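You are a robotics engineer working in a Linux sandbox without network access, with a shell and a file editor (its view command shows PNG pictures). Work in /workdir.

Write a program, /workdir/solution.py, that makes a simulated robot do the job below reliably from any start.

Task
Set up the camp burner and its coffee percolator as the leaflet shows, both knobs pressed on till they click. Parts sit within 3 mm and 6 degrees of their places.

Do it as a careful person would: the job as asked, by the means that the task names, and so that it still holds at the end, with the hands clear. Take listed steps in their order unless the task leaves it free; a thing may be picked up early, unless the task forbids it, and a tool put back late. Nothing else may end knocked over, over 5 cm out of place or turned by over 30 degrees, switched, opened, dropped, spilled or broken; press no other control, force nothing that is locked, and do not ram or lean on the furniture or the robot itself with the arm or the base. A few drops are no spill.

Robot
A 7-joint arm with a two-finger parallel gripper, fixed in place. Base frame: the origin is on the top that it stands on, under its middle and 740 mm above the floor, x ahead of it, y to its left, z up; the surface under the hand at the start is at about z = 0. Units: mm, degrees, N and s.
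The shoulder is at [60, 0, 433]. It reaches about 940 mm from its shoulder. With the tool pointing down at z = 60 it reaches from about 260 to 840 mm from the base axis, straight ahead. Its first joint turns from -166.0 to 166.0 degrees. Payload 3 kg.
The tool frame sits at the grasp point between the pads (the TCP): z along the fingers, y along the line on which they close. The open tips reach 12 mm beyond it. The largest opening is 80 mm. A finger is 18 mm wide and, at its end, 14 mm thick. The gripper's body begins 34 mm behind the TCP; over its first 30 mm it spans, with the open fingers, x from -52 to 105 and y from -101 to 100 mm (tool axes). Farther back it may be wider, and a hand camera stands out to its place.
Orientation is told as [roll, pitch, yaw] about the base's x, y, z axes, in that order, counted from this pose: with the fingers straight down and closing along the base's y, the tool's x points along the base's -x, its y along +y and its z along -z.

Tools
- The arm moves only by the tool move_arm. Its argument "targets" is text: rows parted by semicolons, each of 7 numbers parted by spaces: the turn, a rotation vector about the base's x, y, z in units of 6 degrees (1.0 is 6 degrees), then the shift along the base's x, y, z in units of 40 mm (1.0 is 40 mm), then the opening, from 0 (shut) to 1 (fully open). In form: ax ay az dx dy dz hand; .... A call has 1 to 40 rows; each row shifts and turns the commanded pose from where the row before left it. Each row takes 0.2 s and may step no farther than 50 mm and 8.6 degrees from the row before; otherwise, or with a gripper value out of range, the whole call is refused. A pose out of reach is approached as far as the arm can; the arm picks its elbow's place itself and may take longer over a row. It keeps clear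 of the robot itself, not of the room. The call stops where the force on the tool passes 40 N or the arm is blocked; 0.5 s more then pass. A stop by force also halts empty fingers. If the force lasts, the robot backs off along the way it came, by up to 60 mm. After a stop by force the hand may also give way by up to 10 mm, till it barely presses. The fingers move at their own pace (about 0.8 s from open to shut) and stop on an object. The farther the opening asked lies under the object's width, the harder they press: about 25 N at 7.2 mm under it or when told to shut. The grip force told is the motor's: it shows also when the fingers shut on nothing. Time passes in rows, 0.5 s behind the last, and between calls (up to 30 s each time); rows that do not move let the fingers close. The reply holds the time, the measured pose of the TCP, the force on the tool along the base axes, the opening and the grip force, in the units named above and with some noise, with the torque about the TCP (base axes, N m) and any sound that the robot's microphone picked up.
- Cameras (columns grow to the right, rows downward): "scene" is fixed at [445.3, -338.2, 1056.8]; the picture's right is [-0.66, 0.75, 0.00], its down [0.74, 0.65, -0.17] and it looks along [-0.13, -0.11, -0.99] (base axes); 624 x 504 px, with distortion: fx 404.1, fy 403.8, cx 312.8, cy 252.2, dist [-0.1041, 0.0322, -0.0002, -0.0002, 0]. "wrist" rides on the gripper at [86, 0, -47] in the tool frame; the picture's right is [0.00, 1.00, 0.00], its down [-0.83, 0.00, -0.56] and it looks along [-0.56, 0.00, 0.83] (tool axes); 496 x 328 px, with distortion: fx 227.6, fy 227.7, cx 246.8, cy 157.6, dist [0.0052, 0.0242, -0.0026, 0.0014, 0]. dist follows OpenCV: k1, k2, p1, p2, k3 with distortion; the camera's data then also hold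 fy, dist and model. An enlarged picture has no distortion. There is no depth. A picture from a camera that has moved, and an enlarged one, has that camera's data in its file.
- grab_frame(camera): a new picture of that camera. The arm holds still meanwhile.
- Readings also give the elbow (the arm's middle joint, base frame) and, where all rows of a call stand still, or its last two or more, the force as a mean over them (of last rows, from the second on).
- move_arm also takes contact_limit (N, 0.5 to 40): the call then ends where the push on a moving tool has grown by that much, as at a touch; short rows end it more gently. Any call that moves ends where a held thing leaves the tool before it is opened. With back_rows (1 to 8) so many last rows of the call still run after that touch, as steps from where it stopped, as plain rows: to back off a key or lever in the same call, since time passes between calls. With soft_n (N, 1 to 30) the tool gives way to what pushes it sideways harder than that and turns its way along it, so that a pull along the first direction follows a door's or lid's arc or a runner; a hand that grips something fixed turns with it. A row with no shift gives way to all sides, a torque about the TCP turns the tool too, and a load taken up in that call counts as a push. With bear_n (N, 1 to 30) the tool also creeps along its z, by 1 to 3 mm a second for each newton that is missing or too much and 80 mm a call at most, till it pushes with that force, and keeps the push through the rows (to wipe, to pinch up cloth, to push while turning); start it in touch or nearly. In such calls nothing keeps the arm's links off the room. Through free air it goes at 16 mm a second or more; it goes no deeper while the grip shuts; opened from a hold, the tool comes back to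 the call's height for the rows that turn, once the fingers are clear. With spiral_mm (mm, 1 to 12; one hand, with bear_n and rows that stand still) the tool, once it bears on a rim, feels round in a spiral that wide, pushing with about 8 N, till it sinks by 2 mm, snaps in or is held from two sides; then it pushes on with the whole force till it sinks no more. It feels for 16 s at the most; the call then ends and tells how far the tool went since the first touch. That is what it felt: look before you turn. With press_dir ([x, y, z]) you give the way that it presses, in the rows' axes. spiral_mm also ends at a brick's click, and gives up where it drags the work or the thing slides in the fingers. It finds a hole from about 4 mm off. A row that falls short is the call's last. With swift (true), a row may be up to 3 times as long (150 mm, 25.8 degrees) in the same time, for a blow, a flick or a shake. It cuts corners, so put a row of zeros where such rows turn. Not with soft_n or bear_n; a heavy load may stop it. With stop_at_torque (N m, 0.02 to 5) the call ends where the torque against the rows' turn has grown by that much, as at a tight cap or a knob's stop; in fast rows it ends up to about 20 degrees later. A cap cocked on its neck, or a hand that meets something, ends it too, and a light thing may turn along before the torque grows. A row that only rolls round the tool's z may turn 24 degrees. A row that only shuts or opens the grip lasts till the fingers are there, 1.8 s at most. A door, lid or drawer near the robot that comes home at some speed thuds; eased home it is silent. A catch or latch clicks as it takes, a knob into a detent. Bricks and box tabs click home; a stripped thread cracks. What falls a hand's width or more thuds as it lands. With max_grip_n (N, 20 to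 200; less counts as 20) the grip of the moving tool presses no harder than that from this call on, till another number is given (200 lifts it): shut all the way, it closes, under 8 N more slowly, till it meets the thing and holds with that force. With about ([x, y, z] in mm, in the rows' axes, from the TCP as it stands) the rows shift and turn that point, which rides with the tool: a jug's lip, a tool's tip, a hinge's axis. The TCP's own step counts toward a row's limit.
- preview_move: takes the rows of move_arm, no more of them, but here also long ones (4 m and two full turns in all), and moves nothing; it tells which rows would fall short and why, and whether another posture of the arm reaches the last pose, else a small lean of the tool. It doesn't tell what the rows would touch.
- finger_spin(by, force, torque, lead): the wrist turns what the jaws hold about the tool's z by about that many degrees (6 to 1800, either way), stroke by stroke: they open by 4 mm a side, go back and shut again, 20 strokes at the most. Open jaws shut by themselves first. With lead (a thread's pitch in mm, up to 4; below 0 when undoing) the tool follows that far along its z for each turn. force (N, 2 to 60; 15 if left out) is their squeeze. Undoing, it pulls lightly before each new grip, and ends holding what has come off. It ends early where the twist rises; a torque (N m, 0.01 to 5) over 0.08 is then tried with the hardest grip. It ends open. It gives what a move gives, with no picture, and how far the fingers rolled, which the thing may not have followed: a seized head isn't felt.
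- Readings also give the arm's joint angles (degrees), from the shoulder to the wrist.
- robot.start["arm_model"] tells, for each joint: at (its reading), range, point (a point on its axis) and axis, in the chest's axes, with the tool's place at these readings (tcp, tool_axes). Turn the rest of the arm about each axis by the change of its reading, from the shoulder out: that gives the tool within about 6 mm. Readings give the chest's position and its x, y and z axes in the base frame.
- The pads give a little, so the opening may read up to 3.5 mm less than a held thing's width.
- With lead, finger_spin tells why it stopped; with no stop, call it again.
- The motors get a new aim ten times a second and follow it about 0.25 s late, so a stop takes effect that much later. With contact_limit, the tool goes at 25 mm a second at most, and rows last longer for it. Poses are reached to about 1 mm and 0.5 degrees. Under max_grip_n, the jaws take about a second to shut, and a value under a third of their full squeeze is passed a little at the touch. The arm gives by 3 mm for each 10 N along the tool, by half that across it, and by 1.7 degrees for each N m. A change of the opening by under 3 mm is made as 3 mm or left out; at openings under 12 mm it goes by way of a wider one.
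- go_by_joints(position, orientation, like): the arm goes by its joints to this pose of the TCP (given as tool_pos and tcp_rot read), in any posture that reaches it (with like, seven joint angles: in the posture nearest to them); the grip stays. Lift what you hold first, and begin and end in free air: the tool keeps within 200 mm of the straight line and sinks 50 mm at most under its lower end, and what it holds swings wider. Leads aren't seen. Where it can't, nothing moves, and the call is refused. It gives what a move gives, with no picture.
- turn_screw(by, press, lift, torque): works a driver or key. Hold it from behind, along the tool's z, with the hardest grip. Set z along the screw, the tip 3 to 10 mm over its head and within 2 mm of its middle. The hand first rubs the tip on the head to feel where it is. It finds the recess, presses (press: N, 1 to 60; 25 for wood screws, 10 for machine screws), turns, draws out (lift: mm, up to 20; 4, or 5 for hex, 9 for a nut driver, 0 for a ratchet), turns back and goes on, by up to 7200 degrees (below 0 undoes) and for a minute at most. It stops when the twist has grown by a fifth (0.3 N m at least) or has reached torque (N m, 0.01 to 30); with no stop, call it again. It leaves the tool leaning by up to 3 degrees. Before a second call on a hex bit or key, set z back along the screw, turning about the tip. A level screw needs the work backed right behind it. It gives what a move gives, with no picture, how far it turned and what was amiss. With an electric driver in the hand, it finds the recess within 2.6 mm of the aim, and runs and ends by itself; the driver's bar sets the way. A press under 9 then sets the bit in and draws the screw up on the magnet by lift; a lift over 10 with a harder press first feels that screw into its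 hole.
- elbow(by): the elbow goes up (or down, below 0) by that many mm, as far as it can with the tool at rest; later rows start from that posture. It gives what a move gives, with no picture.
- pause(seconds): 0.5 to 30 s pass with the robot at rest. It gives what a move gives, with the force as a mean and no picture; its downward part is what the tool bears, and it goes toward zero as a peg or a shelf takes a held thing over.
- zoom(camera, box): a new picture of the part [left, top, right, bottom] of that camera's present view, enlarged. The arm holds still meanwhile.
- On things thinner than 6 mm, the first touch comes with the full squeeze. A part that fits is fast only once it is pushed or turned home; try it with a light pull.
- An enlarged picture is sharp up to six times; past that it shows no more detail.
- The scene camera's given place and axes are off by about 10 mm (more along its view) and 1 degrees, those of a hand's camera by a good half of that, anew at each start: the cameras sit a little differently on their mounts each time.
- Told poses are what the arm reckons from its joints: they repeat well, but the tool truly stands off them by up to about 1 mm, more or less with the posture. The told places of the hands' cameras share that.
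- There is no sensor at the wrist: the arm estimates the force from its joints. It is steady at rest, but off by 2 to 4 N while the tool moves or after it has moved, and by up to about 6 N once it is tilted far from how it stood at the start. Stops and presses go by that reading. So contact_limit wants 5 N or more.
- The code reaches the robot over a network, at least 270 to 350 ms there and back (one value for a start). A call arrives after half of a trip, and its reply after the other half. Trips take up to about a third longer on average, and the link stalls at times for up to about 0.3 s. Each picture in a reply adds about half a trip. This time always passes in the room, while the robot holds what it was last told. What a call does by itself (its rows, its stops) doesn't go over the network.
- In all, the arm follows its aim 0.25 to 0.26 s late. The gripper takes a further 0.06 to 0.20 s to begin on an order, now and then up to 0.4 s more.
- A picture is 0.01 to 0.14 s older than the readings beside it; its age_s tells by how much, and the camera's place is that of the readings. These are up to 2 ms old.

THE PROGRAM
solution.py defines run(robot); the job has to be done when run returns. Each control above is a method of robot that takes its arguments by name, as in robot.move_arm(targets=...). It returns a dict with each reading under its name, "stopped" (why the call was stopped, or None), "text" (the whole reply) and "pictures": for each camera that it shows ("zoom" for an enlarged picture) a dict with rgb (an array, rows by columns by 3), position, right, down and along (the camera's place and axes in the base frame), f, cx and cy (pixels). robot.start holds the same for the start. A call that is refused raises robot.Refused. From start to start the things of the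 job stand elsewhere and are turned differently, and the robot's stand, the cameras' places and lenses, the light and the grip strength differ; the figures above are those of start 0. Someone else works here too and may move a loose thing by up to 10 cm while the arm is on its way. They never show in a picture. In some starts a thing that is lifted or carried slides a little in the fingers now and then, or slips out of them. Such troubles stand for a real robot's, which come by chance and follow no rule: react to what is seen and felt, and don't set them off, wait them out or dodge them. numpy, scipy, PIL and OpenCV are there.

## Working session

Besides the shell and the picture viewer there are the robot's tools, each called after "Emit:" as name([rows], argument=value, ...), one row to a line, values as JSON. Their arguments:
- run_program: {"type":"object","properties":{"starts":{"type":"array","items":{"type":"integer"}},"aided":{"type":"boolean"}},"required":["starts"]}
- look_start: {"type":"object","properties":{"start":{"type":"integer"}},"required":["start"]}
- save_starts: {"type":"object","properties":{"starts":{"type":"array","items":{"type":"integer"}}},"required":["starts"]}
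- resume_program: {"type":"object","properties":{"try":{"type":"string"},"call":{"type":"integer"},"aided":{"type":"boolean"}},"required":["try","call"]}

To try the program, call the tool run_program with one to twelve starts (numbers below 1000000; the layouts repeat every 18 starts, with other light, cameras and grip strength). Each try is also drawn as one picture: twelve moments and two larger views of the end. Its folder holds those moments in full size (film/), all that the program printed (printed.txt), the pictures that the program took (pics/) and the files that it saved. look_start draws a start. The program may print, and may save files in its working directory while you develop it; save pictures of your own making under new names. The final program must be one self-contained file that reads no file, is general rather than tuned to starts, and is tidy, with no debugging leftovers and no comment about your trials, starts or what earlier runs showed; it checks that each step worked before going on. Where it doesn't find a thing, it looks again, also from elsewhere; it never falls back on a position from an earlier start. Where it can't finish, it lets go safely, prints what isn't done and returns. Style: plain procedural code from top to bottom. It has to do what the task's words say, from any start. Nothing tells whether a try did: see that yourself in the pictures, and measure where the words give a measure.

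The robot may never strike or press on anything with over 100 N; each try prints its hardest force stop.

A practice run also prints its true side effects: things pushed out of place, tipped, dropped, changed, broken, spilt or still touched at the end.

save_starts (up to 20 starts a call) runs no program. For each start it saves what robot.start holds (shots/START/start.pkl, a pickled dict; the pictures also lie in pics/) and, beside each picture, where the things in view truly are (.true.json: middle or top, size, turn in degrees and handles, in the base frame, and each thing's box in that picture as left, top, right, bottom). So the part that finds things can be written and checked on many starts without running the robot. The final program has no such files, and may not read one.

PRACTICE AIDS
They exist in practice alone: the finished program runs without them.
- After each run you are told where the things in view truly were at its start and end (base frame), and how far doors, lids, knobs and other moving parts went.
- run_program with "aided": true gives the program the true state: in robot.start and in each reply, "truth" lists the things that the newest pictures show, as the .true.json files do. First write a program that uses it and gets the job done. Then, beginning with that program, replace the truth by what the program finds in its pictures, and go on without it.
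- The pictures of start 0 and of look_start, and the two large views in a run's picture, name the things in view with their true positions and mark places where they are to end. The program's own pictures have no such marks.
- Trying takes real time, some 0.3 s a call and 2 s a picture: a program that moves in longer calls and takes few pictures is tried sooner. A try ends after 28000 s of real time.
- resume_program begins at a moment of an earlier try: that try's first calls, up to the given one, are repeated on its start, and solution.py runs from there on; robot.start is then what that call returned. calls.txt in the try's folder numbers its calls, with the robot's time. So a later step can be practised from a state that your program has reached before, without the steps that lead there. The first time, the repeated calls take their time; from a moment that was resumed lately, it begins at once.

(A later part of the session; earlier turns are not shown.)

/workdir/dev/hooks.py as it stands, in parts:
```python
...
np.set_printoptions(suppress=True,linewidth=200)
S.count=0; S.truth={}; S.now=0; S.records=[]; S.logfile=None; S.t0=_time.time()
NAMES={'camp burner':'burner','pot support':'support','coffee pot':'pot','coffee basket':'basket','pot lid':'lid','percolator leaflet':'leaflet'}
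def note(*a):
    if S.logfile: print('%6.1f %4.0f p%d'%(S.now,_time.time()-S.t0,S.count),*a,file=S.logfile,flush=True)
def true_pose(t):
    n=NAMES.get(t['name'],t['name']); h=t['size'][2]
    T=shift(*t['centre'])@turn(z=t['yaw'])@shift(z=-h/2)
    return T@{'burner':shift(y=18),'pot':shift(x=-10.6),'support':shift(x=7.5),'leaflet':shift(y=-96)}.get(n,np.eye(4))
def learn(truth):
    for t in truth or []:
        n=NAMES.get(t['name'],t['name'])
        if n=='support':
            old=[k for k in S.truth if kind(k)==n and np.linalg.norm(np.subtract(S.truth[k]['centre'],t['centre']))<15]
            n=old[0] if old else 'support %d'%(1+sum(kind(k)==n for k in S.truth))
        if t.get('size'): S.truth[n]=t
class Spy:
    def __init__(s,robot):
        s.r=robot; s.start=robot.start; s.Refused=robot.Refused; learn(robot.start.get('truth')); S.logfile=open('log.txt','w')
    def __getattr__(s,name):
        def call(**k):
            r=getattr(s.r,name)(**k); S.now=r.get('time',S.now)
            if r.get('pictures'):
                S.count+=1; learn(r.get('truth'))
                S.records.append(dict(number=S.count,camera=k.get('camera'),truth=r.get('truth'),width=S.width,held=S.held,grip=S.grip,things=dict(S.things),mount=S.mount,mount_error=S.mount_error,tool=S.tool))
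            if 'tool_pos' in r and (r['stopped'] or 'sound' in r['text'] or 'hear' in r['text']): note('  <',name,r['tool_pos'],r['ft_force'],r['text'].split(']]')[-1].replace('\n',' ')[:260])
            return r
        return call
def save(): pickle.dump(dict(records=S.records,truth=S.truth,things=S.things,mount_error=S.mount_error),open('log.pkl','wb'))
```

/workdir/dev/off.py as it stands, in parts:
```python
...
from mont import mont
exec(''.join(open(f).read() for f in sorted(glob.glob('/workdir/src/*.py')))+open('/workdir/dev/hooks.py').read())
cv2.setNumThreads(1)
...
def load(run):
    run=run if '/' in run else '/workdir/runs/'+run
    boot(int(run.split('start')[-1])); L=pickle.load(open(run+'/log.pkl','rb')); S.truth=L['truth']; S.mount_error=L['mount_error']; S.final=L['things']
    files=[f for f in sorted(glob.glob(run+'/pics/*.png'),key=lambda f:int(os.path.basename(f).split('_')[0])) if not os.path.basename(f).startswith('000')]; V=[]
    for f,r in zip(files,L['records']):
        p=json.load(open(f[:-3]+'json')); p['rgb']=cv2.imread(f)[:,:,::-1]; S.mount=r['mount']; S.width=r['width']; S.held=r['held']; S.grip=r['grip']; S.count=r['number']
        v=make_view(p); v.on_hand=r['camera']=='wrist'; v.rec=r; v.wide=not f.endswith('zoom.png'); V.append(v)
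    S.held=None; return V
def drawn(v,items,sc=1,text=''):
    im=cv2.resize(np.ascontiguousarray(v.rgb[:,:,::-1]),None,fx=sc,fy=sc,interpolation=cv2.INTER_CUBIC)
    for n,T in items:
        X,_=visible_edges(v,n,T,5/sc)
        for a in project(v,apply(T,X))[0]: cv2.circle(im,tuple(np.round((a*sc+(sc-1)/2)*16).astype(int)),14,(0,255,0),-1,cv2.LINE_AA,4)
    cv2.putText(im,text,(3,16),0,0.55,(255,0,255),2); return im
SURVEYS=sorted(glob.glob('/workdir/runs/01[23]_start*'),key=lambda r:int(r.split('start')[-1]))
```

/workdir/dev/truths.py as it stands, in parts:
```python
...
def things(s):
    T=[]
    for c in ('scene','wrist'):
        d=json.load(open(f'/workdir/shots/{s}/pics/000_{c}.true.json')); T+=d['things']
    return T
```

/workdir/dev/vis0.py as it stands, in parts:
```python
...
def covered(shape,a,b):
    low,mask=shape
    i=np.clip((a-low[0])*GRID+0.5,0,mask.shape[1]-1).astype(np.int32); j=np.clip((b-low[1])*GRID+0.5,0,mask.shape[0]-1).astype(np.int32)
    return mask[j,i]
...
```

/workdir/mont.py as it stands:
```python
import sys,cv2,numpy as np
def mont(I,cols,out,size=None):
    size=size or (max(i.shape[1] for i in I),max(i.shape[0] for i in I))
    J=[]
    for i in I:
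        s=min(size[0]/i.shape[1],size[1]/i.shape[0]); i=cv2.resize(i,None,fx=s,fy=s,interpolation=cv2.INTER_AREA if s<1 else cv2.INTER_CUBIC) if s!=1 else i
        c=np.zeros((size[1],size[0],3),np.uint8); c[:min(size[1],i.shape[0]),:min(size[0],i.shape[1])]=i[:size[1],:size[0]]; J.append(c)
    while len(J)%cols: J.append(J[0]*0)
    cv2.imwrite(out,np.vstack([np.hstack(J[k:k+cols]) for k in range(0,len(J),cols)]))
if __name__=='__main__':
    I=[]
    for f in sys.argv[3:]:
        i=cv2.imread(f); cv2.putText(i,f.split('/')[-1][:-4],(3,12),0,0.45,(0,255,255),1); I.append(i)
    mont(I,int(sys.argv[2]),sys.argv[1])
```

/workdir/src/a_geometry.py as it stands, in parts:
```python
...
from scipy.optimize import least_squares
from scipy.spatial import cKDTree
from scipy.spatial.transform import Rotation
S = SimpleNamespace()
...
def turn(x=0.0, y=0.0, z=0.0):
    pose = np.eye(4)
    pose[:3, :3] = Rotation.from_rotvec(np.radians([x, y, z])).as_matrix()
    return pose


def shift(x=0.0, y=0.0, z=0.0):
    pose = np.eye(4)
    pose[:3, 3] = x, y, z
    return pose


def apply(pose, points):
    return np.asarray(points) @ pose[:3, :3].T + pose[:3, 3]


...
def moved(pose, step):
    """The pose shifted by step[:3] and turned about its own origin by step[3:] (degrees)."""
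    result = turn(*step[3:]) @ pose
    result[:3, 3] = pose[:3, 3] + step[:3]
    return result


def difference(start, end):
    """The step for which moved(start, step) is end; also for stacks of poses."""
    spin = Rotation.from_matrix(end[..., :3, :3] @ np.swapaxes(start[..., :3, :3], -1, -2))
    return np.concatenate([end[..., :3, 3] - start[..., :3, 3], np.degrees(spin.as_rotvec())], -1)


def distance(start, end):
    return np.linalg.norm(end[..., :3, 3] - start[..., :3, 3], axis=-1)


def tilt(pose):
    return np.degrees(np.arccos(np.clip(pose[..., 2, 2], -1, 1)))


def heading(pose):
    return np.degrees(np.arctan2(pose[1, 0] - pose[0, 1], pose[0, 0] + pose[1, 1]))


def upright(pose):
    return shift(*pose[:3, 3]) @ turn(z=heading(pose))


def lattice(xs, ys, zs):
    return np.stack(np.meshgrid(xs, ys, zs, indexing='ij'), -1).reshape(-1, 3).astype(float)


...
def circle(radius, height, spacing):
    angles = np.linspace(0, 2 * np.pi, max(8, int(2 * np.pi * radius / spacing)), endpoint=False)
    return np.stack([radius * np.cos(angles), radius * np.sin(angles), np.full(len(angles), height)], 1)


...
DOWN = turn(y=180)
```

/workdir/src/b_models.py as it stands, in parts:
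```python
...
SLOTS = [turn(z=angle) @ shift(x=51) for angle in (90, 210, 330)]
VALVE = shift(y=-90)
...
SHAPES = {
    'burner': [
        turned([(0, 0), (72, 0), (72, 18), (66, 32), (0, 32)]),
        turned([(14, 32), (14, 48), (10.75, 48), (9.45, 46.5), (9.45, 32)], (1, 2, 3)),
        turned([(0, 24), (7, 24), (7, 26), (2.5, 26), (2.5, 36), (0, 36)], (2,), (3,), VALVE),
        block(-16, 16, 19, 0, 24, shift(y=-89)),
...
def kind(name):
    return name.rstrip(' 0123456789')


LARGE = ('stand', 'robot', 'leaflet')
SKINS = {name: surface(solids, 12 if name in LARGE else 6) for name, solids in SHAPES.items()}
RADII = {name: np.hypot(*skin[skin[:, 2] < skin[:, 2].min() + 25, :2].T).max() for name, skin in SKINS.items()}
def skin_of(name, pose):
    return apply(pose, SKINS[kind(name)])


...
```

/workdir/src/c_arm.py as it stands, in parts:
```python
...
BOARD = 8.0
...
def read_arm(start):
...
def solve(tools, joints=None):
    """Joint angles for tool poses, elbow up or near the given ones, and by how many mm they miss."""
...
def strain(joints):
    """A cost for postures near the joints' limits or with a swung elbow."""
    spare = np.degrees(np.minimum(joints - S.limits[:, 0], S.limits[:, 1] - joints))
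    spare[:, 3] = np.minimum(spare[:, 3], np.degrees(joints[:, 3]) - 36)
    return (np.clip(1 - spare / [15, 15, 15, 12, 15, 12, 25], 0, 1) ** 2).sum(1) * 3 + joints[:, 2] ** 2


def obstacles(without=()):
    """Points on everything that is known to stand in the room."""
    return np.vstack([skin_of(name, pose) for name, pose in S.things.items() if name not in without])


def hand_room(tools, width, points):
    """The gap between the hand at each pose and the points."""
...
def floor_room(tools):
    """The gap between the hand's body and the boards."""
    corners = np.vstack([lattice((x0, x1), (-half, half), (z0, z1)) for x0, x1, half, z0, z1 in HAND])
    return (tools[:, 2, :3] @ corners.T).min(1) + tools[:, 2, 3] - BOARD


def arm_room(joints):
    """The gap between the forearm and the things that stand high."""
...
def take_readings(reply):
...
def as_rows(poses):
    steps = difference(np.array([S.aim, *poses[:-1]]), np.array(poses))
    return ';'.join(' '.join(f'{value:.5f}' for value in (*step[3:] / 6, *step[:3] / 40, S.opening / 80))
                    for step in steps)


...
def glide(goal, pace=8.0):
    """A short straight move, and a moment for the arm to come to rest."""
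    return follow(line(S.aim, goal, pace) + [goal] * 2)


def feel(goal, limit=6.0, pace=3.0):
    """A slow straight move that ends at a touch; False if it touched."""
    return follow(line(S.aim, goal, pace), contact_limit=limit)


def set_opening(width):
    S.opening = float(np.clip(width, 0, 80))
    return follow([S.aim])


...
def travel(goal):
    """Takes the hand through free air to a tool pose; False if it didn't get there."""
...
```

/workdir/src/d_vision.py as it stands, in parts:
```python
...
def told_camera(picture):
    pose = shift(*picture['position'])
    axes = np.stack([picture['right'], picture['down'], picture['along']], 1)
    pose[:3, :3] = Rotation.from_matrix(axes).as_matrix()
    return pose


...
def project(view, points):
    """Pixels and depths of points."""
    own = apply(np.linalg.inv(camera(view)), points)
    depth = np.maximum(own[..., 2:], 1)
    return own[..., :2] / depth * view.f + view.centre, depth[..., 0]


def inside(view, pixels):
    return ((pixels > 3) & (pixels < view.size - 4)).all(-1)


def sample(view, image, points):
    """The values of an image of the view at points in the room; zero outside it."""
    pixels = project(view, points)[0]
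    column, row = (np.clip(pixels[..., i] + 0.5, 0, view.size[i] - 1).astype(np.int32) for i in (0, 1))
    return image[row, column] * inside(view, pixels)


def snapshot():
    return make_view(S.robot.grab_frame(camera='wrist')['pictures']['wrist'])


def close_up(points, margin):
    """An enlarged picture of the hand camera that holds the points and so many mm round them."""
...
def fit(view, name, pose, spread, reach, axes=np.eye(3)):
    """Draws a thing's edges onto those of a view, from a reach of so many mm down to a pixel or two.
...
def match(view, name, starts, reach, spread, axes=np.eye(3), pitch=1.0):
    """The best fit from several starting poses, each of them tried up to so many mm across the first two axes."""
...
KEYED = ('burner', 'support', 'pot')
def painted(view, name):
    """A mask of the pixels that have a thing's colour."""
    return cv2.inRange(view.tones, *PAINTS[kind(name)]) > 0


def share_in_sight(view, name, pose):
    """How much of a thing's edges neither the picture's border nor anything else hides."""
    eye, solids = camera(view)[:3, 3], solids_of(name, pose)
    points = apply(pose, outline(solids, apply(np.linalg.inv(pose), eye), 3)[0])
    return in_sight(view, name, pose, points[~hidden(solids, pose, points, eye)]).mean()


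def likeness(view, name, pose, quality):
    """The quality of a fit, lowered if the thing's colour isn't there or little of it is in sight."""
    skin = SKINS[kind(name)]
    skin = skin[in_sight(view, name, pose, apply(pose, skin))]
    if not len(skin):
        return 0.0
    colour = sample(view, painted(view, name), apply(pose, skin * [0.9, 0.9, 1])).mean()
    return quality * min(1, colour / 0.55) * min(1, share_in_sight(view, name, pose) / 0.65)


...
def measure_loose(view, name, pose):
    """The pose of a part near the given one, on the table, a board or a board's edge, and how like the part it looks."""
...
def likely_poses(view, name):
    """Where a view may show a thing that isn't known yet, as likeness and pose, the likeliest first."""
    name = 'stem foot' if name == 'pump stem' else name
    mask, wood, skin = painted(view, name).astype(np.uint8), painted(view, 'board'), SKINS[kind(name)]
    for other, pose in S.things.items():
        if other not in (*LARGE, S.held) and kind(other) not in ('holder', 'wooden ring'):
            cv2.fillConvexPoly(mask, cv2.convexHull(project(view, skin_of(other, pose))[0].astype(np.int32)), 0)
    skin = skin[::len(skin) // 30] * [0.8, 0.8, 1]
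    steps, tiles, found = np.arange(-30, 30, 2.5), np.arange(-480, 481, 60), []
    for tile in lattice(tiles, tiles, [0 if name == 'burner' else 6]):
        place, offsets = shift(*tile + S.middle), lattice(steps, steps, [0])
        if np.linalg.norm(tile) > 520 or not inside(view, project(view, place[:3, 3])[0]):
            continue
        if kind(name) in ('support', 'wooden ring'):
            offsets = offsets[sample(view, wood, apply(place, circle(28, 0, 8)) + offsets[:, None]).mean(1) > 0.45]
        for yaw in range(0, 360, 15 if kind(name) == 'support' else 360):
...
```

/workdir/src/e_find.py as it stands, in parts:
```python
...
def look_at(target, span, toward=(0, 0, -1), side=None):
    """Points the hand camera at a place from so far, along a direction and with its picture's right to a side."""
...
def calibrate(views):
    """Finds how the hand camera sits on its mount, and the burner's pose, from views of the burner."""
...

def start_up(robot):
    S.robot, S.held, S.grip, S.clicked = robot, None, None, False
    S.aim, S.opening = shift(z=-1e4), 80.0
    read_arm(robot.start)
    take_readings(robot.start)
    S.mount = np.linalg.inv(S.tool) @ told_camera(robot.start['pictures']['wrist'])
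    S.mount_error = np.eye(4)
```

View /workdir/tmp/m.png

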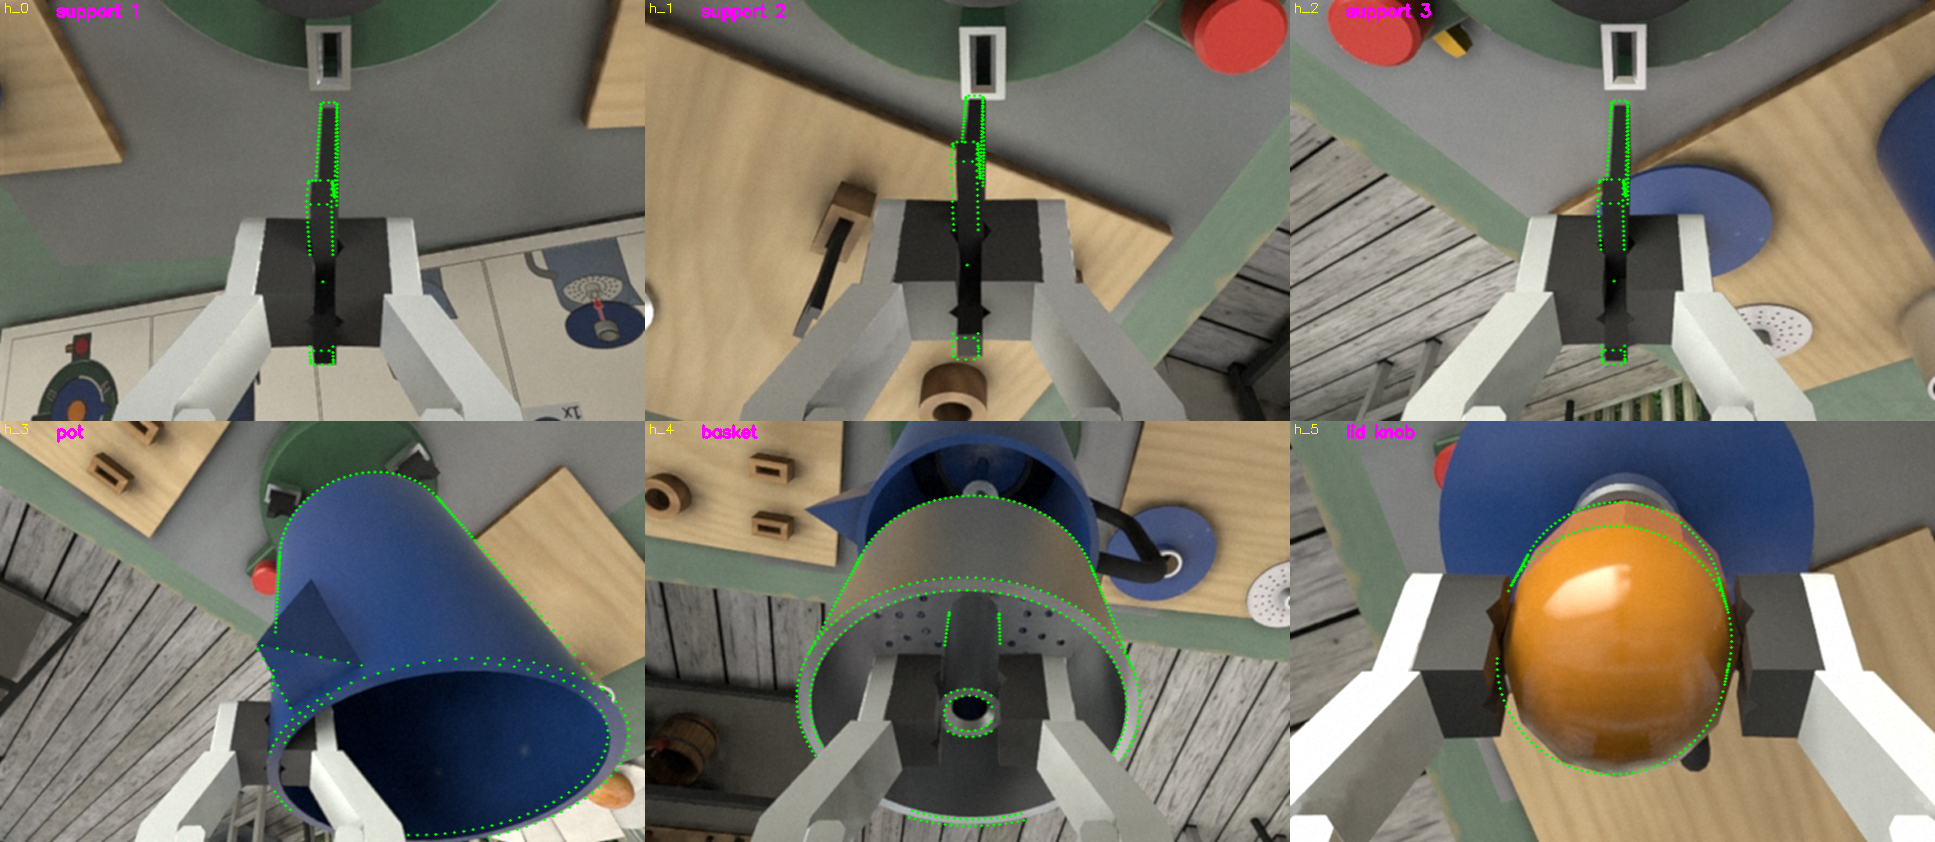

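```bash
cd /workdir; python3 - <<'E'
p='src/d_vision.py'; s=open(p).read()
s=s.replace('''def share_in_sight(view, name, pose):''','''def covered(view):
    """A mask of the pixels that the known things take up."""
    mask = np.zeros(view.size[::-1], np.uint8)
    for name, pose in S.things.items():
        if name not in (*LARGE, S.held) and kind(name) != 'holder':
            cv2.fillConvexPoly(mask, cv2.convexHull(project(view, skin_of(name, pose))[0].astype(np.int32)), 1)
    return mask > 0


def share_in_sight(view, name, pose):''')
s=s.replace('''    if not len(skin):
        return 0.0
    colour =''','''    middle, rim = (sample(view, view.tones[..., 2], apply(pose, circle(radius, 15, 2))).mean() for radius in (5, 14))
    if not len(skin) or name == ('lid knob' if middle < 0.65 * rim else 'wooden ring'):
        return 0.0
    colour =''')
s=s.replace('''    """The quality of a fit, lowered if the thing's colour isn't there or little of it is in sight."""''','''    """The quality of a fit, lowered if the thing's colour isn't there or little of it is in sight.

    The wooden ring and the lid knob are told apart by the ring's dark hole.
    """''')
s=s.replace('''    mask, wood, skin = painted(view, name).astype(np.uint8), painted(view, 'board'), SKINS[kind(name)]
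    for other, pose in S.things.items():
        if other not in (*LARGE, S.held) and kind(other) not in ('holder', 'wooden ring'):
            cv2.fillConvexPoly(mask, cv2.convexHull(project(view, skin_of(other, pose))[0].astype(np.int32)), 0)
''','''    mask, wood, skin = painted(view, name) & ~covered(view), painted(view, 'board'), SKINS[kind(name)]
''')
open(p,'w').write(s)

p='src/c_arm.py'; s=open(p).read()
s=s.replace('''def set_opening(width):''','''def rise(height):
    return glide(shift(z=height) @ S.aim, 6)


def set_opening(width):''')
open(p,'w').write(s)

p='src/e_find.py'; s=open(p).read()
s=s[:s.index('def start_up')]
s+='''def start_up(robot):
    S.robot, S.held, S.grip, S.clicked, S.built = robot, None, None, False, ['burner']
    S.aim, S.opening = shift(z=-1e4), 80.0
    read_arm(robot.start)
    take_readings(robot.start)
    S.mount = np.linalg.inv(S.tool) @ told_camera(robot.start['pictures']['wrist'])
    S.mount_error = np.eye(4)


def find_burner(around):
    """Looks for the burner near a place; returns an enlarged view of it and its pose, or None."""
    for offset in [np.zeros(3), *circle(130, 0, 200)[::2]]:
        if look_at(around + offset, 460):
            for score, pose in likely_poses(snapshot(), 'burner')[:2]:
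                view = close_up(skin_of('burner', pose), 25)
                pose, quality, _ = match(view, 'burner', [pose @ turn(z=yaw) for yaw in (0, -4, 4)], 6, [9, 9, 9, 1, 1, 4])
                note('burner %.2f %.2f' % (score, likeness(view, 'burner', pose, quality)))  #dev
                if likeness(view, 'burner', pose, quality) > 0.55:
                    return view, upright(pose)
    return None


def get_bearings():
    """Finds the burner and the leaflet, and gauges the hand camera on the way; False if that fails."""
    scene = told_camera(S.robot.start['pictures']['scene'])
    S.middle = scene[:3, 3] - scene[:3, 2] * scene[2, 3] / scene[2, 2]
    glide(shift(z=max(0, 390 - S.tool[2, 3])) @ S.tool, 20)
    found = find_burner(S.middle)
    if found is None:
        return False
    views, burner, overviews = [found[0]], found[1], []
    S.things['burner'], S.middle = burner, burner[:3, 3] * [1, 1, 0]
    for side in (1, -1):
        if look_at(S.middle, 460, side=side * burner[:3, 1]):
            overviews.append(snapshot())
            views.append(close_up(skin_of('burner', burner), 25))
            break
    for angle in range(0, 720, 100):
        side = (burner @ turn(z=angle))[:3, 1]
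        if look_at(apply(burner, (0, 0, 48)), 235, side=side):
            views.append(close_up(skin_of('burner', burner), 25))
        if len(views) >= 5 and calibrate(views):
            break
    else:
        return False
    S.middle = S.things['burner'][:3, 3] * [1, 1, 0]
    for side in (1, -1, 1):
        score, pose = max(map(leaflet_pose, overviews), key=lambda entry: entry[0], default=(0, None))
        note('leaflet %.2f' % score)  #dev
        if score > 0.095:
            break
        if look_at(S.middle, 520, side=side * burner[:3, 1]):
            overviews.append(snapshot())
    if pose is not None:
        S.things['leaflet'] = pose
    return pose is not None


FINDING_ORDER = ('pot', 'lid', 'wooden ring', 'gas knob', 'lid knob', 'burner head', 'basket', 'spreader plate',
                 'pump stem', 'burner cap', 'support 1', 'support 2', 'support 3')
# Places to look from, along the row of things and toward the leaflet.
STATIONS = [(230, 0, 0), (-230, 0, 0), (0, 0, 0), (310, -70, 0), (-310, -70, 0), (160, -110, 0), (-160, -110, 0),
            (290, 70, 0), (-290, 70, 0)]


def unknown():
    """The things that are still to be found; the pot's dark handle has to be known before the supports."""
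    return [name for name in FINDING_ORDER if name not in S.things and (kind(name) != 'support' or 'pot' in S.things)]


def missing():
    return [name for name in unknown() if name != 'wooden ring']


def recognise(view, least):
    """Adds the unknown things that an enlarged view shows."""
    for name in FINDING_ORDER:
        for score, pose in likely_poses(view, name)[:2] if name in unknown() else []:
            if score < 0.3 or name in S.things:
                break
            pose, score = measure_loose(view, name, pose)
            note('  seen', name, '%.2f' % score, error(name, pose))  #dev
            if score > least:
                S.things[name] = pose
                if kind(name) == 'support':
                    S.things['holder %d' % len(S.things)] = pose


def scan(view, least=0.55):
    """Looks more closely at the places of a wide view where an unknown thing may be."""
    tried = []
    for name in FINDING_ORDER:
        for score, pose in likely_poses(view, name)[:3] if name in unknown() else []:
            hopeful = score > (0.2 if kind(name) == 'support' else 0.33)
            if hopeful and name in unknown() and all(distance(pose, other) > 25 for other in tried):
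                tried.append(pose)
                note(' zoom for', name, '%.2f' % score)  #dev
                recognise(close_up(skin_of(name, pose), 65 if kind(name) == 'support' else 35), least)


def search():
    """Looks from place to place until every part is known."""
    row = shift(*S.middle) @ turn(z=heading(S.things['leaflet']))
    for least, span in ((0.55, 420), (0.48, 350)):
        for place in apply(row, STATIONS):
            if missing() and look_at(place, span):
                scan(snapshot(), least)


def look_again(name, least=0.45):
    """Measures a loose part anew in an enlarged view, or forgets it if it has gone from its place."""
    view = close_up(skin_of(name, S.things[name]), 15)
    pose, score = measure_loose(view, name, S.things[name])
    note('look', name, '%.2f' % score, error(name, pose))  #dev
    if score > least:
        S.things[name] = pose
    else:
        del S.things[name]
    return score > least


def review(view):
    """Checks that the loose things in a wide view are still in their places."""
    for name in FINDING_ORDER:
        if name in S.things and name not in S.built and share_in_sight(view, name, S.things[name]) > 0.9:
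            pose, quality, _ = fit(view, name, S.things[name], [2, 2, 1, 1, 1, 1], 3)
            if likeness(view, name, pose, quality) < 0.3:
                look_again(name, 0.35)


def inspect(name):
    """Looks down on a part and its neighbours, and searches for what has gone; returns the view, or None."""
    for _ in range(3):
        if name not in S.things:
            search()
        if name not in S.things or not any(look_at(S.things[name][:3, 3], span) for span in (330, 400)):
            return None
        view, known = snapshot(), set(S.things)
        review(view)
        if name in S.things:
            look_again(name)
        gone = known - set(S.things)
        scan(view)
        if not gone:
            return view
        search()
    return None
'''
open(p,'w').write(s)
E
cat > src/f_job.py <<'E'


# ---------------------------------------------------------------- taking a part

# Where a part is held: its width there, then the heights of the pads' middle, of the lowest place for the
# fingertips and of the top of what they press on.
HOLDS = {'gas knob': (28, 10, 1.5, 14), 'burner head': (48, 24, 14, 26), 'burner cap': (50, 11.5, 1.5, 13.7),
         'support': (4, 42, 20, 54), 'pot': (3.5, 111, 90, 120), 'pump stem': (7, 111, 90, 120),
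         'basket': (14, 34, 10, 36), 'spreader plate': (17, 12, 3.7, 12), 'lid': (26, 20, 11, 22),
         'lid knob': (35, 9, 1.5, 15)}
# Where a part goes, in the leaflet's order: what takes it, its pose on that, and how high over that pose it
# is clear of everything and begins to be guided.
SEATS = {'gas knob': ('burner', VALVE @ shift(z=26), 10, 10),
         'burner head': ('burner', shift(z=35), 13, 13),
         'burner cap': ('burner head', shift(z=20), 6, 6),
         **{f'support {index + 1}': ('burner', slot @ shift(z=34), 14, 14) for index, slot in enumerate(SLOTS)},
         'pot': ('burner', shift(z=78), 10, 0),
         'pump stem': ('pot', shift(z=4), 116, 6),
         'basket': ('pump stem', shift(z=65), 55, 55),
         'spreader plate': ('basket', shift(z=38), 17, 17),
         'lid': ('pot', shift(z=114), 10, 10),
         'lid knob': ('lid', shift(z=10), 12, 12)}
KNOBS = {'gas knob': 16, 'lid knob': 26}
PITCHES = (0, 10, 20, 30, 38, 46, -10, -20)
NOTHING = np.zeros((0, 3))


def seat_of(name):
    return S.things[SEATS[name][0]] @ SEATS[name][1]


def spins(name):
    """The turns about its own axis that make no difference to a part."""
    return np.array([turn(z=yaw) for yaw in range(0, 360, 360 if kind(name) in KEYED else 15)])


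def gap_for(name):
    """How far the jaws are opened round a part."""
    return HOLDS[kind(name)][0] + (8 if name == 'basket' else 13)


def holds(name, pitch):
    """Tool poses, in a part's frame, that hold it with the hand pitched by so much."""
    _, middle, lowest, _ = HOLDS[kind(name)]
    height = max(middle, lowest + 8.8 * np.cos(np.radians(pitch)) + 9 * abs(np.sin(np.radians(pitch))))
    hand = DOWN @ turn(y=pitch) @ shift(z=-3.2)
    if name == 'pot':
        return np.array([turn(z=angle + side) @ shift(y=41.7, z=height) @ turn(x=2) @ turn(z=yaw) @ hand
                         for angle in range(-45, 46, 15) for side in (0, 180) for yaw in (0, 180)])
    return np.array([shift(z=height) @ turn(z=yaw) @ hand for yaw in range(0, 360, 180 if kind(name) in KEYED else 15)])


def wood_near(view, name):
    """Points of the boards' top round a part."""
    pose, steps = S.things[name], np.arange(-60, 61, 2)
    points = lattice(steps + pose[0, 3], steps + pose[1, 3], [BOARD])
    return points[sample(view, painted(view, 'board') & ~covered(view), points)]


def raised_clear(name, candidates, wood):
    """Holds moved up the part until the fingers clear it and the ground, and the overlaps that are left."""
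    pose, width = S.things[name], gap_for(name)
    tips = lattice((-9, 9), np.array([-1, 1]) * (width / 2 + 14.5), [12])
    raises = np.full(len(candidates), 99.0)
    for height in np.arange(0, 10, 1.0):
        left = np.flatnonzero(raises > height)
        tools = pose @ shift(z=height) @ candidates[left]
        lowest = (tools[:, 2, :3] @ tips.T).min(1) + tools[:, 2, 3]
        clear = (lowest > 1.2) & (hand_room(tools, width, skin_of(name, pose)) > 1)
        low = clear & (lowest < BOARD + 1)
        clear[low] = hand_room(tools[low], width, wood) > 1
        raises[left[clear]] = height
    candidates = np.array([shift(z=height) for height in raises]) @ candidates
    tip_line = candidates[:, 2, 3] + 3.2 * candidates[:, 2, 2] + 8.8 / candidates[:, 2, 2]
    return candidates, HOLDS[kind(name)][3] - tip_line


def work_costs(tools, way_up, width, near, far):
    """The cost of coming straight down to each tool pose; near are points that may come closer than the far ones."""
    joints, miss = solve(tools)
    upper, upper_miss = solve(shift(*way_up) @ tools, joints)
    costs = np.full(len(tools), np.inf)
    able = np.flatnonzero((miss < 0.5) & (upper_miss < 0.5) & (floor_room(tools) > 6))
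    if len(able):
        way = [shift(*way_up * share) @ tools[able] for share in np.linspace(0, 1, int(np.linalg.norm(way_up) / 25) + 2)]
        far = far[cKDTree(tools[able, :3, 3]).query(far)[0] < 330]
        room = np.min([hand_room(poses, width, far) for poses in way]
                      + [floor_room(way[0]), arm_room(joints[able]), 4 * hand_room(way[0], width, near) + 4], 0)
        costs[able] = np.where(room > 6, strain(joints[able]) + strain(upper[able]) + 25 / np.maximum(room, 1), np.inf)
    return costs


def best_placing(name, grip, goals, ignored=()):
    """The cost and the pose of the best of the goals for a part that sits so in the hand."""
    near = np.vstack([skin_of(other, S.things[other]) for other in S.built])
    costs = work_costs(goals @ np.linalg.inv(grip), np.array([0, 0, SEATS[name][2] + 30.0]), gap_for(name),
                       near, obstacles([name, *S.built, *ignored]))
    return costs.min(), goals[costs.argmin()]


def plan_holds(name, goals, wood, ignored=()):
    """The holds that let the arm both take a part and set it down in one of the goal poses, the best first."""
    pose, options = S.things[name], []
    for pitch in PITCHES:
        candidates, overlaps = raised_clear(name, holds(name, pitch), wood)
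        costs = work_costs(pose @ candidates, pose[:3, 2] * 35, gap_for(name), skin_of(name, pose),
                           obstacles([name, *ignored]))
        costs += np.where(overlaps > 4, 0.3 * np.maximum(10 - overlaps, 0), np.inf)
        costs += (pitch / (22 if pitch > 0 else 12)) ** 2
        costs += 0.1 * np.linalg.norm(solve(pose @ candidates)[0] - S.joints, axis=1)
        placing = None
        for index in np.flatnonzero(np.isfinite(costs)):
            if placing is None or kind(name) in KEYED:
                placing = best_placing(name, np.linalg.inv(candidates[index]), goals, ignored)
            options.append(SimpleNamespace(cost=costs[index] + placing[0], key=(pitch, index),
                                           hold=candidates[index], goal=placing[1]))
    return sorted((option for option in options if np.isfinite(option.cost)), key=lambda option: option.cost)


def holding():
    """Whether the jaws are as far apart as the held part is wide."""
    width = HOLDS[kind(S.held)][0]
    return S.width > max(1.5, width - 4) and S.width < width + 3


def in_reach(goal):
    return 'fall short' not in S.robot.preview_move(targets=as_rows([goal]))['text']


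def approach(goals, limit=7.0):
    """Moves gently through poses, each time allowing for what the arm stands off its aim; False at a touch."""
    return all(feel(moved(goal, difference(S.tool, S.aim)), limit, 4) for goal in goals)


def let_go(name):
    S.held = None
    set_opening(gap_for(name))
    rise(45)


def grasp(name, hold):
    """Goes down to a part, shuts the jaws on it and lifts it; False if it isn't in the hand then."""
    pose = S.things[name]
    glide(pose @ shift(z=30) @ hold)
    if not approach([pose @ shift(z=16) @ hold, pose @ hold], 6):
        rise(0.7)
    slack = difference(np.eye(4), np.linalg.inv(S.tool) @ pose @ hold)
    note('down', slack.round(1))  #dev
    if np.abs(slack).max() < 3:
        set_opening(0)
        S.held, S.grip = name, moved(np.eye(4), slack * [1, 0, 1, 0, 1, 0]) @ np.linalg.inv(hold)
        note('shut', S.width)  #dev
        if holding() and rise(35) and holding():
            return True
    let_go(name)
    return False


def take(name, goals, wood):
    """Picks a part up so that it can be set down in one of the goal poses; False if that failed."""
    refused = set()
    for _ in range(8):
        options = [option for option in plan_holds(name, goals, wood) if option.key not in refused]
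        if not options:
            return False
        best, pose = options[0], S.things[name]
        note('hold', name, 'cost %.1f' % best.cost, best.key, 'of', len(options))  #dev
        S.opening = gap_for(name)
        if not travel(pose @ shift(z=35) @ best.hold) or not in_reach(pose @ best.hold):
            refused.add(best.key)
        elif not look_again(name):
            rise(60)
            return False
        elif np.abs(difference(pose, S.things[name])).max() < 4:
            return grasp(name, best.hold)
    return False


# ---------------------------------------------------------------- putting a part aside

def free_spots(view, name, busy):
    """Level places near a part where it would keep out of the way of the hand at the busy poses."""
    pose, radius, steps = S.things[name], RADII[kind(name)], np.arange(-300, 301, 15)
    places = lattice(steps + pose[0, 3], steps + pose[1, 3], [0])
    places = places[S.tabletop.find_simplex(places[:, :2]) >= 0]
    under = places[:, None] + np.vstack([circle(radius + 8, 4, 8), circle(radius / 2, 4, 8)])
    seen = sample(view, ~covered(view), under)
    wood = (sample(view, painted(view, 'board'), under) & seen).sum(1) / np.maximum(seen.sum(1), 1)
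    places[:, 2] = BOARD * wood.round()
    level = (seen.mean(1) > 0.4) & (np.abs(wood - 0.5) > 0.47) & inside(view, project(view, under)[0]).all(1)
    others, spots = cKDTree(obstacles([name])), []
    for place in places[level]:
        spot = shift(*place) @ turn(z=heading(pose))
        skin = skin_of(name, spot)[::3]
        gap, reach = others.query(skin)[0].min(), np.linalg.norm(place - S.base)
        if gap > 14 and others.query(place + [0, 0, 15])[0] > radius and hand_room(busy, 60, skin).min(initial=99) > 20:
            away = min(np.linalg.norm(place - S.middle), 230)
            spots.append((abs(reach - 500) / 150 + 60 / min(gap, 60) - away / 40, spot))
    return [spot for _, spot in sorted(spots, key=lambda entry: entry[0])[:8]]


def put_down(goals):
    """Sets the held part down by touch, in the best of the goal poses."""
    name = S.held
    goal = best_placing(name, S.grip, goals)[1]
    tool = goal @ np.linalg.inv(S.grip)
    note('put down', name, goal[:3, 3].round())  #dev
    if travel(shift(z=35) @ tool):
        approach([shift(z=18) @ tool, shift(z=-11) @ tool])
    S.things[name] = S.tool @ S.grip
    let_go(name)


def set_aside(name, busy):
    """Moves a part to a free spot; False if that couldn't be done."""
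    view = inspect(name)
    spots = free_spots(view, name, busy) if view else []
    if not spots:
        return False
    goals = np.vstack([spot @ spins(name)[::2] for spot in spots])
    if not take(name, goals, wood_near(view, name)):
        return False
    put_down(goals)
    return inspect(name) is not None


def make_room(name, wood):
    """Moves what keeps the hand from taking or seating a part, or else the part itself."""
    loose = [other for other in SEATS if other in S.things and other not in (name, *S.built) and kind(other) != 'support']
    for ignored in [[other] for other in loose] + [loose]:
        for option in plan_holds(name, seat_of(name) @ spins(name), wood, ignored)[:1]:
            busy = np.array([S.things[name], option.goal]) @ option.hold
            blocker = min(ignored, key=lambda other: hand_room(busy, 60, skin_of(other, S.things[other])).min())
            note('blocker', blocker)  #dev
            if set_aside(blocker, busy) or name not in S.things:
                return
    if kind(name) != 'support':
        set_aside(name, np.zeros((0, 4, 4)))


# ---------------------------------------------------------------- seating a part

def measure_held(view):
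    """Updates how the part sits in the hand, which is as before unless the view shows that it has slid."""
    axes, name = view.tool[:3, :3][:, [0, 2, 1]], S.held
    found, quality, _ = fit(view, name, view.tool @ S.grip, [0.5, 0.5, 0.5, 0.5, 0.5, 0.7], 1.5, axes)
    starts = [view.tool @ turn(y=angle) @ S.grip for angle in (0, -3, 3, -6, 6, -10, 10, -15, 15)]
    slid, slid_quality, _ = match(view, name, starts, 8, [2, 3, 0.7, 1, 1, 4], axes)
    note('in hand', name, 'q %.2f %.2f' % (quality, slid_quality), *(difference(S.grip, np.linalg.inv(view.tool) @ pose).round(1) for pose in (found, slid)))  #dev
    if slid_quality > max(0.4, quality + 0.1):
        found, quality = slid, slid_quality
    if quality > 0.35:
        S.grip = np.linalg.inv(view.tool) @ found
        view.load = name, found


def carry_along(name, pose):
    """Gives a thing of the assembly a new pose, and moves the others with it."""
    change = pose @ np.linalg.inv(S.things[name])
    for other in S.built:
        S.things[other] = change @ S.things[other]


def measure_base(view, name):
    """Corrects the assembly's pose by the thing that takes a part, or by one below; False if none shows."""
    while name in SEATS:
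        name = SEATS[name][0]
        pose, quality, _ = match(view, name, [S.things[name]], 3, [1.5, 1.5, 0.5, 0.2, 0.2, 1])
        note('target', name, 'q %.2f' % quality, difference(S.things[name], pose).round(1))  #dev
        if quality > 0.45:
            carry_along(name, pose)
            return True
    return False


def seat(name):
    """Brings the held part home on its seat and lets go; False if it didn't go home."""
    _, _, clear, guided = SEATS[name]
    for nudge in [np.zeros(3), np.zeros(3), *circle(1.2, 0, 9)[::2]]:
        spin = np.linalg.inv(seat_of(name)) @ best_placing(name, S.grip, seat_of(name) @ spins(name))[1]

        def over(height):
            return shift(*nudge) @ seat_of(name) @ spin @ shift(z=height) @ np.linalg.inv(S.grip)

        arrived = travel(over(clear + 30))
        if not holding():
            return False
        if not arrived:
            continue
        view = close_up(np.vstack([skin_of(name, S.tool @ S.grip), apply(seat_of(name), circle(15, guided, 5))]), 12)
        measure_held(view)
        if not measure_base(view, name):
            found = find_burner(S.middle)
            if found:
                carry_along('burner', found[1])
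            continue
        glide(over(clear + 22))
        S.clicked = False
        if approach([over(guided + 12), over(guided + 3)]):
            note('entry', difference(over(guided + 3), S.tool).round(1))  #dev
            approach([over(-2.5)])
        left = difference(over(0), S.tool)
        note('sunk', left.round(1), S.force, S.width, S.clicked)  #dev
        if not holding():
            return False
        if left[2] < (4 if name in KNOBS else 2):
            S.things[name] = seat_of(name) @ spin
            S.built.append(name)
            let_go(name)
            return True
        glide(over(clear + 30), 5)
    return False


def press(name):
    """Presses a knob with the shut fingertips, ever harder, until it clicks; False if it didn't."""
    top = S.things[name] @ shift(z=KNOBS[name])
    pitches = np.repeat([0, 10, 20], 24)
    tools = np.array([top @ turn(z=15 * index) @ DOWN @ turn(y=pitch) @ shift(z=-12) for index, pitch in enumerate(pitches)])
    costs = work_costs(shift(z=1) @ tools, np.array([0, 0, 30.0]), 0, NOTHING, obstacles(S.built))
    tool = tools[np.argmin(costs + pitches / 4 + np.linalg.norm(difference(S.tool, tools), axis=1) / 60)]
    S.opening = 0.0
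    if travel(shift(z=25) @ tool) and approach([shift(z=9) @ tool]):
        for force in (12, 20, 29, 38):
            if not S.clicked:
                approach([shift(z=-20) @ tool], force)
                note('pressed', force, difference(tool, S.tool).round(1), S.force, S.clicked)  #dev
                glide(shift(z=4) @ tool, 3)
    rise(40)
    return S.clicked


def sits_right(name):
    """Looks at a part that was let go on its seat, and notes its pose; False if it is plainly off."""
    pose = S.things[name]
    view = close_up(skin_of(name, pose), 12)
    found, quality, _ = fit(view, name, pose, [1, 1, 0.3, 0.3, 0.3, 1], 2.5)
    starts = [pose @ turn(*axis) for axis in [np.zeros(3), *circle(7, 0, 7)]]
    off, off_quality, _ = match(view, name, [shift(z=height) @ start for start in starts for height in (0, 5)], 5, [3] * 6)
    note('check', name, 'q %.2f %.2f' % (quality, off_quality), difference(pose, found).round(1), difference(pose, off).round(1))  #dev
    return True


def install(name):
    """Takes one part from where it lies to its seat; False if that failed."""
    for _ in range(6):
        view = inspect(name)
        if view is None:
            return False
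        goals, wood = seat_of(name) @ spins(name), wood_near(view, name)
        if not plan_holds(name, goals, wood):
            make_room(name, wood)
        elif take(name, goals, wood):
            origin = S.things[name]
            if seat(name):
                return (name not in KNOBS or S.clicked or press(name)) and sits_right(name)
            if holding():
                put_down(origin @ spins(name))
            else:
                note('LOST', name)  #dev
                S.held = None
                del S.things[name]
    return False


def run(robot):
    robot = Spy(robot)  #dev
    start_up(robot)
    if not get_bearings():
        print("Not done: the burner and its leaflet weren't found.")
        return
    search()
    S.tabletop = Delaunay([pose[:2, 3] for name, pose in S.things.items() if name not in ('stand', 'robot')]
                          + list(apply(S.things['leaflet'], [(-200, 0, 0), (200, 0, 0)])[:, :2]))
    for index, name in enumerate(SEATS):
        if not install(name):
            print('Not done:', ', '.join(list(SEATS)[index:]))
            break
    rise(60)
    finish()  #dev
E
sed -i 's/from scipy.spatial import cKDTree/from scipy.spatial import Delaunay, cKDTree/' src/a_geometry.py
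python3 - <<'E'
p='/workdir/dev/hooks.py'; s=open(p).read()
s=s[:s.index('def learn(')]+'''def learn(truth):
    for t in truth or []:
        n=NAMES.get(t['name'],t['name'])
        if n=='support':
            old=[k for k in S.truth if kind(k)==n and np.linalg.norm(np.subtract(S.truth[k]['centre'],t['centre']))<15]
            n=old[0] if old else 'support %d'%(1+sum(kind(k)==n for k in S.truth))
        if t.get('size'):
            if n in S.truth and n!=S.held and n not in S.built[-1:] and np.linalg.norm(np.subtract(S.truth[n]['centre'],t['centre']))>5: note('  TRUTH MOVED',n,S.truth[n]['centre'],'->',t['centre'],'tilt',t['tilt'])
            S.truth[n]=t
def error(name,pose):
    T=[t for k,t in S.truth.items() if kind(k)==kind(name)]
    if not T: return 'at %s tilt %.0f'%(pose[:3,3].round(),tilt(pose))
    c=apply(pose,({'pot':10.6,'support':-7.5}.get(kind(name),0),0,T[0]['size'][2]/2)); t=min(T,key=lambda t:np.linalg.norm(c-t['centre']))
    return 'err %s tilt %.0f/%d%s%s'%((c-t['centre']).round(1),tilt(pose),t['tilt'],' yaw %.0f'%((heading(pose)-t['yaw']+180)%360-180) if kind(name) in KEYED else '',' WRONG' if np.linalg.norm(c-t['centre'])>8 else '')
'''+s[s.index('class Spy'):]
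s+='''def finish():
    S.robot.grab_frame(camera='scene'); save(); note('END')
_run=run
def run(robot):
    try: _run(robot)
    except BaseException:
        import traceback; note(traceback.format_exc()); save(); raise
'''
s=s.replace("S.count=0;","S.held=None; S.built=[]; S.count=0;")
s=s.replace("r['text'].split(']]')[-1].replace('\\n',' ')[:260]","r['text'].split(']]')[-1].replace('\\n',' ')[:110]")
open(p,'w').write(s)
E
./build.py; cat tmp/u5.py
```

```text
1473 lines
exec(open('/workdir/dev/off.py').read())
import time
A=[pickle.load(open(f'/workdir/tmp/fit{i}.pkl','rb')) for i in (0,1)]
for run in SURVEYS[int(sys.argv[1])::2]:
    load(run); S.things={n:true_pose(t) for n,t in S.truth.items() if kind(n) in SHAPES}; S.built=['burner']; o=[]; t0=time.time()
    for k in A[0]:
        for l in A[0][k]+A[1][k]:
            if l[8]==run and l[5]: S.things[l[7]]=l[6]
    for n in [k for k in S.things if kind(k)=='support']: S.things['holder'+n[-2:]]=S.things[n]
    for name in SEATS:
        P=plan_holds(name); o.append('%4.1f/%-3d'%P[0][:2] if P else '  NONE  '); S.things[name]=seat_of(name); S.built.append(name)
    print(run[-2:],' '.join(o),'%.0fs'%(time.time()-t0),flush=True)
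```

```bash
cd /workdir; cat > tmp/u5.py <<'E'
exec(open('/workdir/dev/off.py').read())
import time
A=[pickle.load(open(f'/workdir/tmp/fit{i}.pkl','rb')) for i in (0,1)]
for run in SURVEYS[int(sys.argv[1])::2]:
    V=[v for v in load(run) if v.wide and v.on_hand]; S.things={n:true_pose(t) for n,t in S.truth.items() if kind(n) in SHAPES}|dict(stand=shift(*S.base),robot=shift(*S.base)); S.built=['burner']; o=[]; t0=time.time()
    S.middle=S.things['burner'][:3,3]
    for k in A[0]:
        for l in A[0][k]+A[1][k]:
            if l[8]==run and l[5]: S.things[l[7]]=l[6]
    for n in [k for k in S.things if kind(k)=='support']: S.things['holder'+n[-2:]]=S.things[n]
    S.tabletop = Delaunay([pose[:2, 3] for name, pose in S.things.items() if name not in ('stand', 'robot')] + list(apply(S.things['leaflet'], [(-200, 0, 0), (200, 0, 0)])[:, :2]))
    def best_view(n): return min(V,key=lambda v:np.linalg.norm(project(v,S.things[n][:3,3])[0]-v.centre))
    extra=[]
    def set_aside(n,busy):
        v=best_view(n); sp=free_spots(v,n,busy)
        P=plan_holds(n,np.vstack([s@spins(n)[::2] for s in sp]),wood_near(v,n)) if sp else []
        extra.append('%s: %s %d spots'%(name,n,len(sp))+(' cost %.1f %s->%s'%(P[0].cost,S.things[n][:3,3].round(),P[0].goal[:3,3].round()) if P else ' FAIL'))
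        if P:
            cv2.imwrite('/workdir/tmp/sp_%s_%s.png'%(run[-2:],n[:3]),drawn(v,[(n,P[0].goal)],1.3,run[-2:])); S.things[n]=P[0].goal
        return bool(P)
    for name in SEATS:
        for k in range(3):
            w=wood_near(best_view(name),name); P=plan_holds(name,seat_of(name)@spins(name),w)
            if P: break
            make_room(name,w)
        o.append('%4.1f/%-3d'%(P[0].cost,P[0].key[0]) if P else '  NONE  '); S.things[name]=seat_of(name); S.built.append(name)
    print(run[-2:],' '.join(o),'%.0fs'%(time.time()-t0),*['\n      '+e for e in extra],flush=True)
E
(python3 tmp/u5.py 0 & python3 tmp/u5.py 1; wait) 2>&1 | cut -c1-200
```

```text
18  2.6/0    3.8/20   2.6/10   2.7/0    2.4/0    3.0/10   2.3/0    1.8/0    9.1/30   5.2/10   3.3/0    2.2/10  8s
t1  4.8/30   2.0/10   7.7/38   2.3/0    4.3/10   2.4/0    1.9/0    2.0/10   2.8/0    6.3/20   3.6/10   3.5/20  10s 
      support 3: pump stem 8 spots cost 2.2 [320. 163.   8.]->[290. 238.   0.]
21  4.8/20   2.1/0    3.6/20   2.4/0    2.5/0    2.4/0    2.1/0    1.8/0    7.4/20   4.8/0    3.3/0    3.0/10  9s 
      support 3: pump stem 8 spots cost 1.8 [  93. -638.    8.]->[   3. -668.    0.]
23  3.2/10   2.9/20   7.5/38   2.5/0    2.6/0    2.8/10   2.7/10   1.9/0    6.0/20   4.7/0    3.4/0    3.7/20  13s 
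      support 1: pot 8 spots cost 2.9 [ 147. -338.    8.]->[ 207. -248.    8.]
20   NONE    4.5/30   2.3/0    2.4/0    4.5/20   2.5/0    1.9/0    2.6/20   2.4/0    6.0/20   3.3/0    5.6/20  21s 
      gas knob: burner head 8 spots FAIL 
      gas knob: burner head 8 spots FAIL 
      gas knob: gas knob 8 spots FAIL 
      gas knob: burner head 8 spots FAIL 
      gas knob: burner head 8 spots FAIL 
      gas knob: gas knob 8 spots FAIL 
      gas knob: burner head 8 spots FAIL 
      gas knob: burner head 8 spots FAIL 
      gas knob: gas knob 8 spots FAIL 
      burner head: pump stem 8 spots cost 3.0 [ 287. -136.    8.]->[ 182. -271.    8.]
22  2.4/10   2.2/10   2.2/10   3.5/0    2.6/0    3.4/10   2.9/20   1.8/0   10.2/30   5.6/10   3.3/0    2.9/10  7s
25  2.0/0    2.2/10   2.2/0    2.9/0    2.8/0    3.3/10   2.7/10   1.8/0    7.4/20   4.7/0    3.3/0     NONE   10s 
      lid knob: lid knob 8 spots FAIL 
      lid knob: lid knob 8 spots FAIL 
      lid knob: lid knob 8 spots FAIL
31  9.7/38   2.0/0    3.0/20   2.5/0    2.5/0    2.4/0    1.9/0    2.6/20   2.4/0    6.4/20   3.5/10   3.5/20  9s
24  2.0/0    2.0/0    3.6/20   2.4/0    3.3/10   2.4/0    1.9/0    7.6/46   2.4/0     NONE    3.6/10   4.7/-10 13s 
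      spreader plate: spreader plate 8 spots FAIL 
      spreader plate: spreader plate 8 spots FAIL 
      spreader plate: spreader plate 8 spots FAIL
34  2.7/10   2.2/0    2.3/10   7.1/20   2.5/0    6.1/30   1.9/0    1.9/0    9.0/30   4.9/10   3.3/0    4.6/20  9s
28  5.1/20   2.5/10   2.4/0    2.5/0    2.5/0    2.4/0    2.2/0    1.8/0    6.5/20   4.7/0    3.3/0    3.1/10  10s 
      support 3: pump stem 8 spots cost 1.8 [ 136. -645.    8.]->[ 331. -435.    0.]
33  2.8/10   2.3/10   2.4/0    2.8/0    2.5/0    3.3/10   3.0/20   1.8/0    9.5/30   5.0/10   3.3/0    3.3/20  8s
35  2.5/10   2.4/0    1.8/0    3.4/0    4.5/10   8.8/-20  1.9/0    2.0/0    3.1/10    NONE    3.5/10   4.0/20  13s 
      spreader plate: spreader plate 8 spots FAIL 
      spreader plate: spreader plate 8 spots FAIL 
      spreader plate: spreader plate 8 spots FAIL
```

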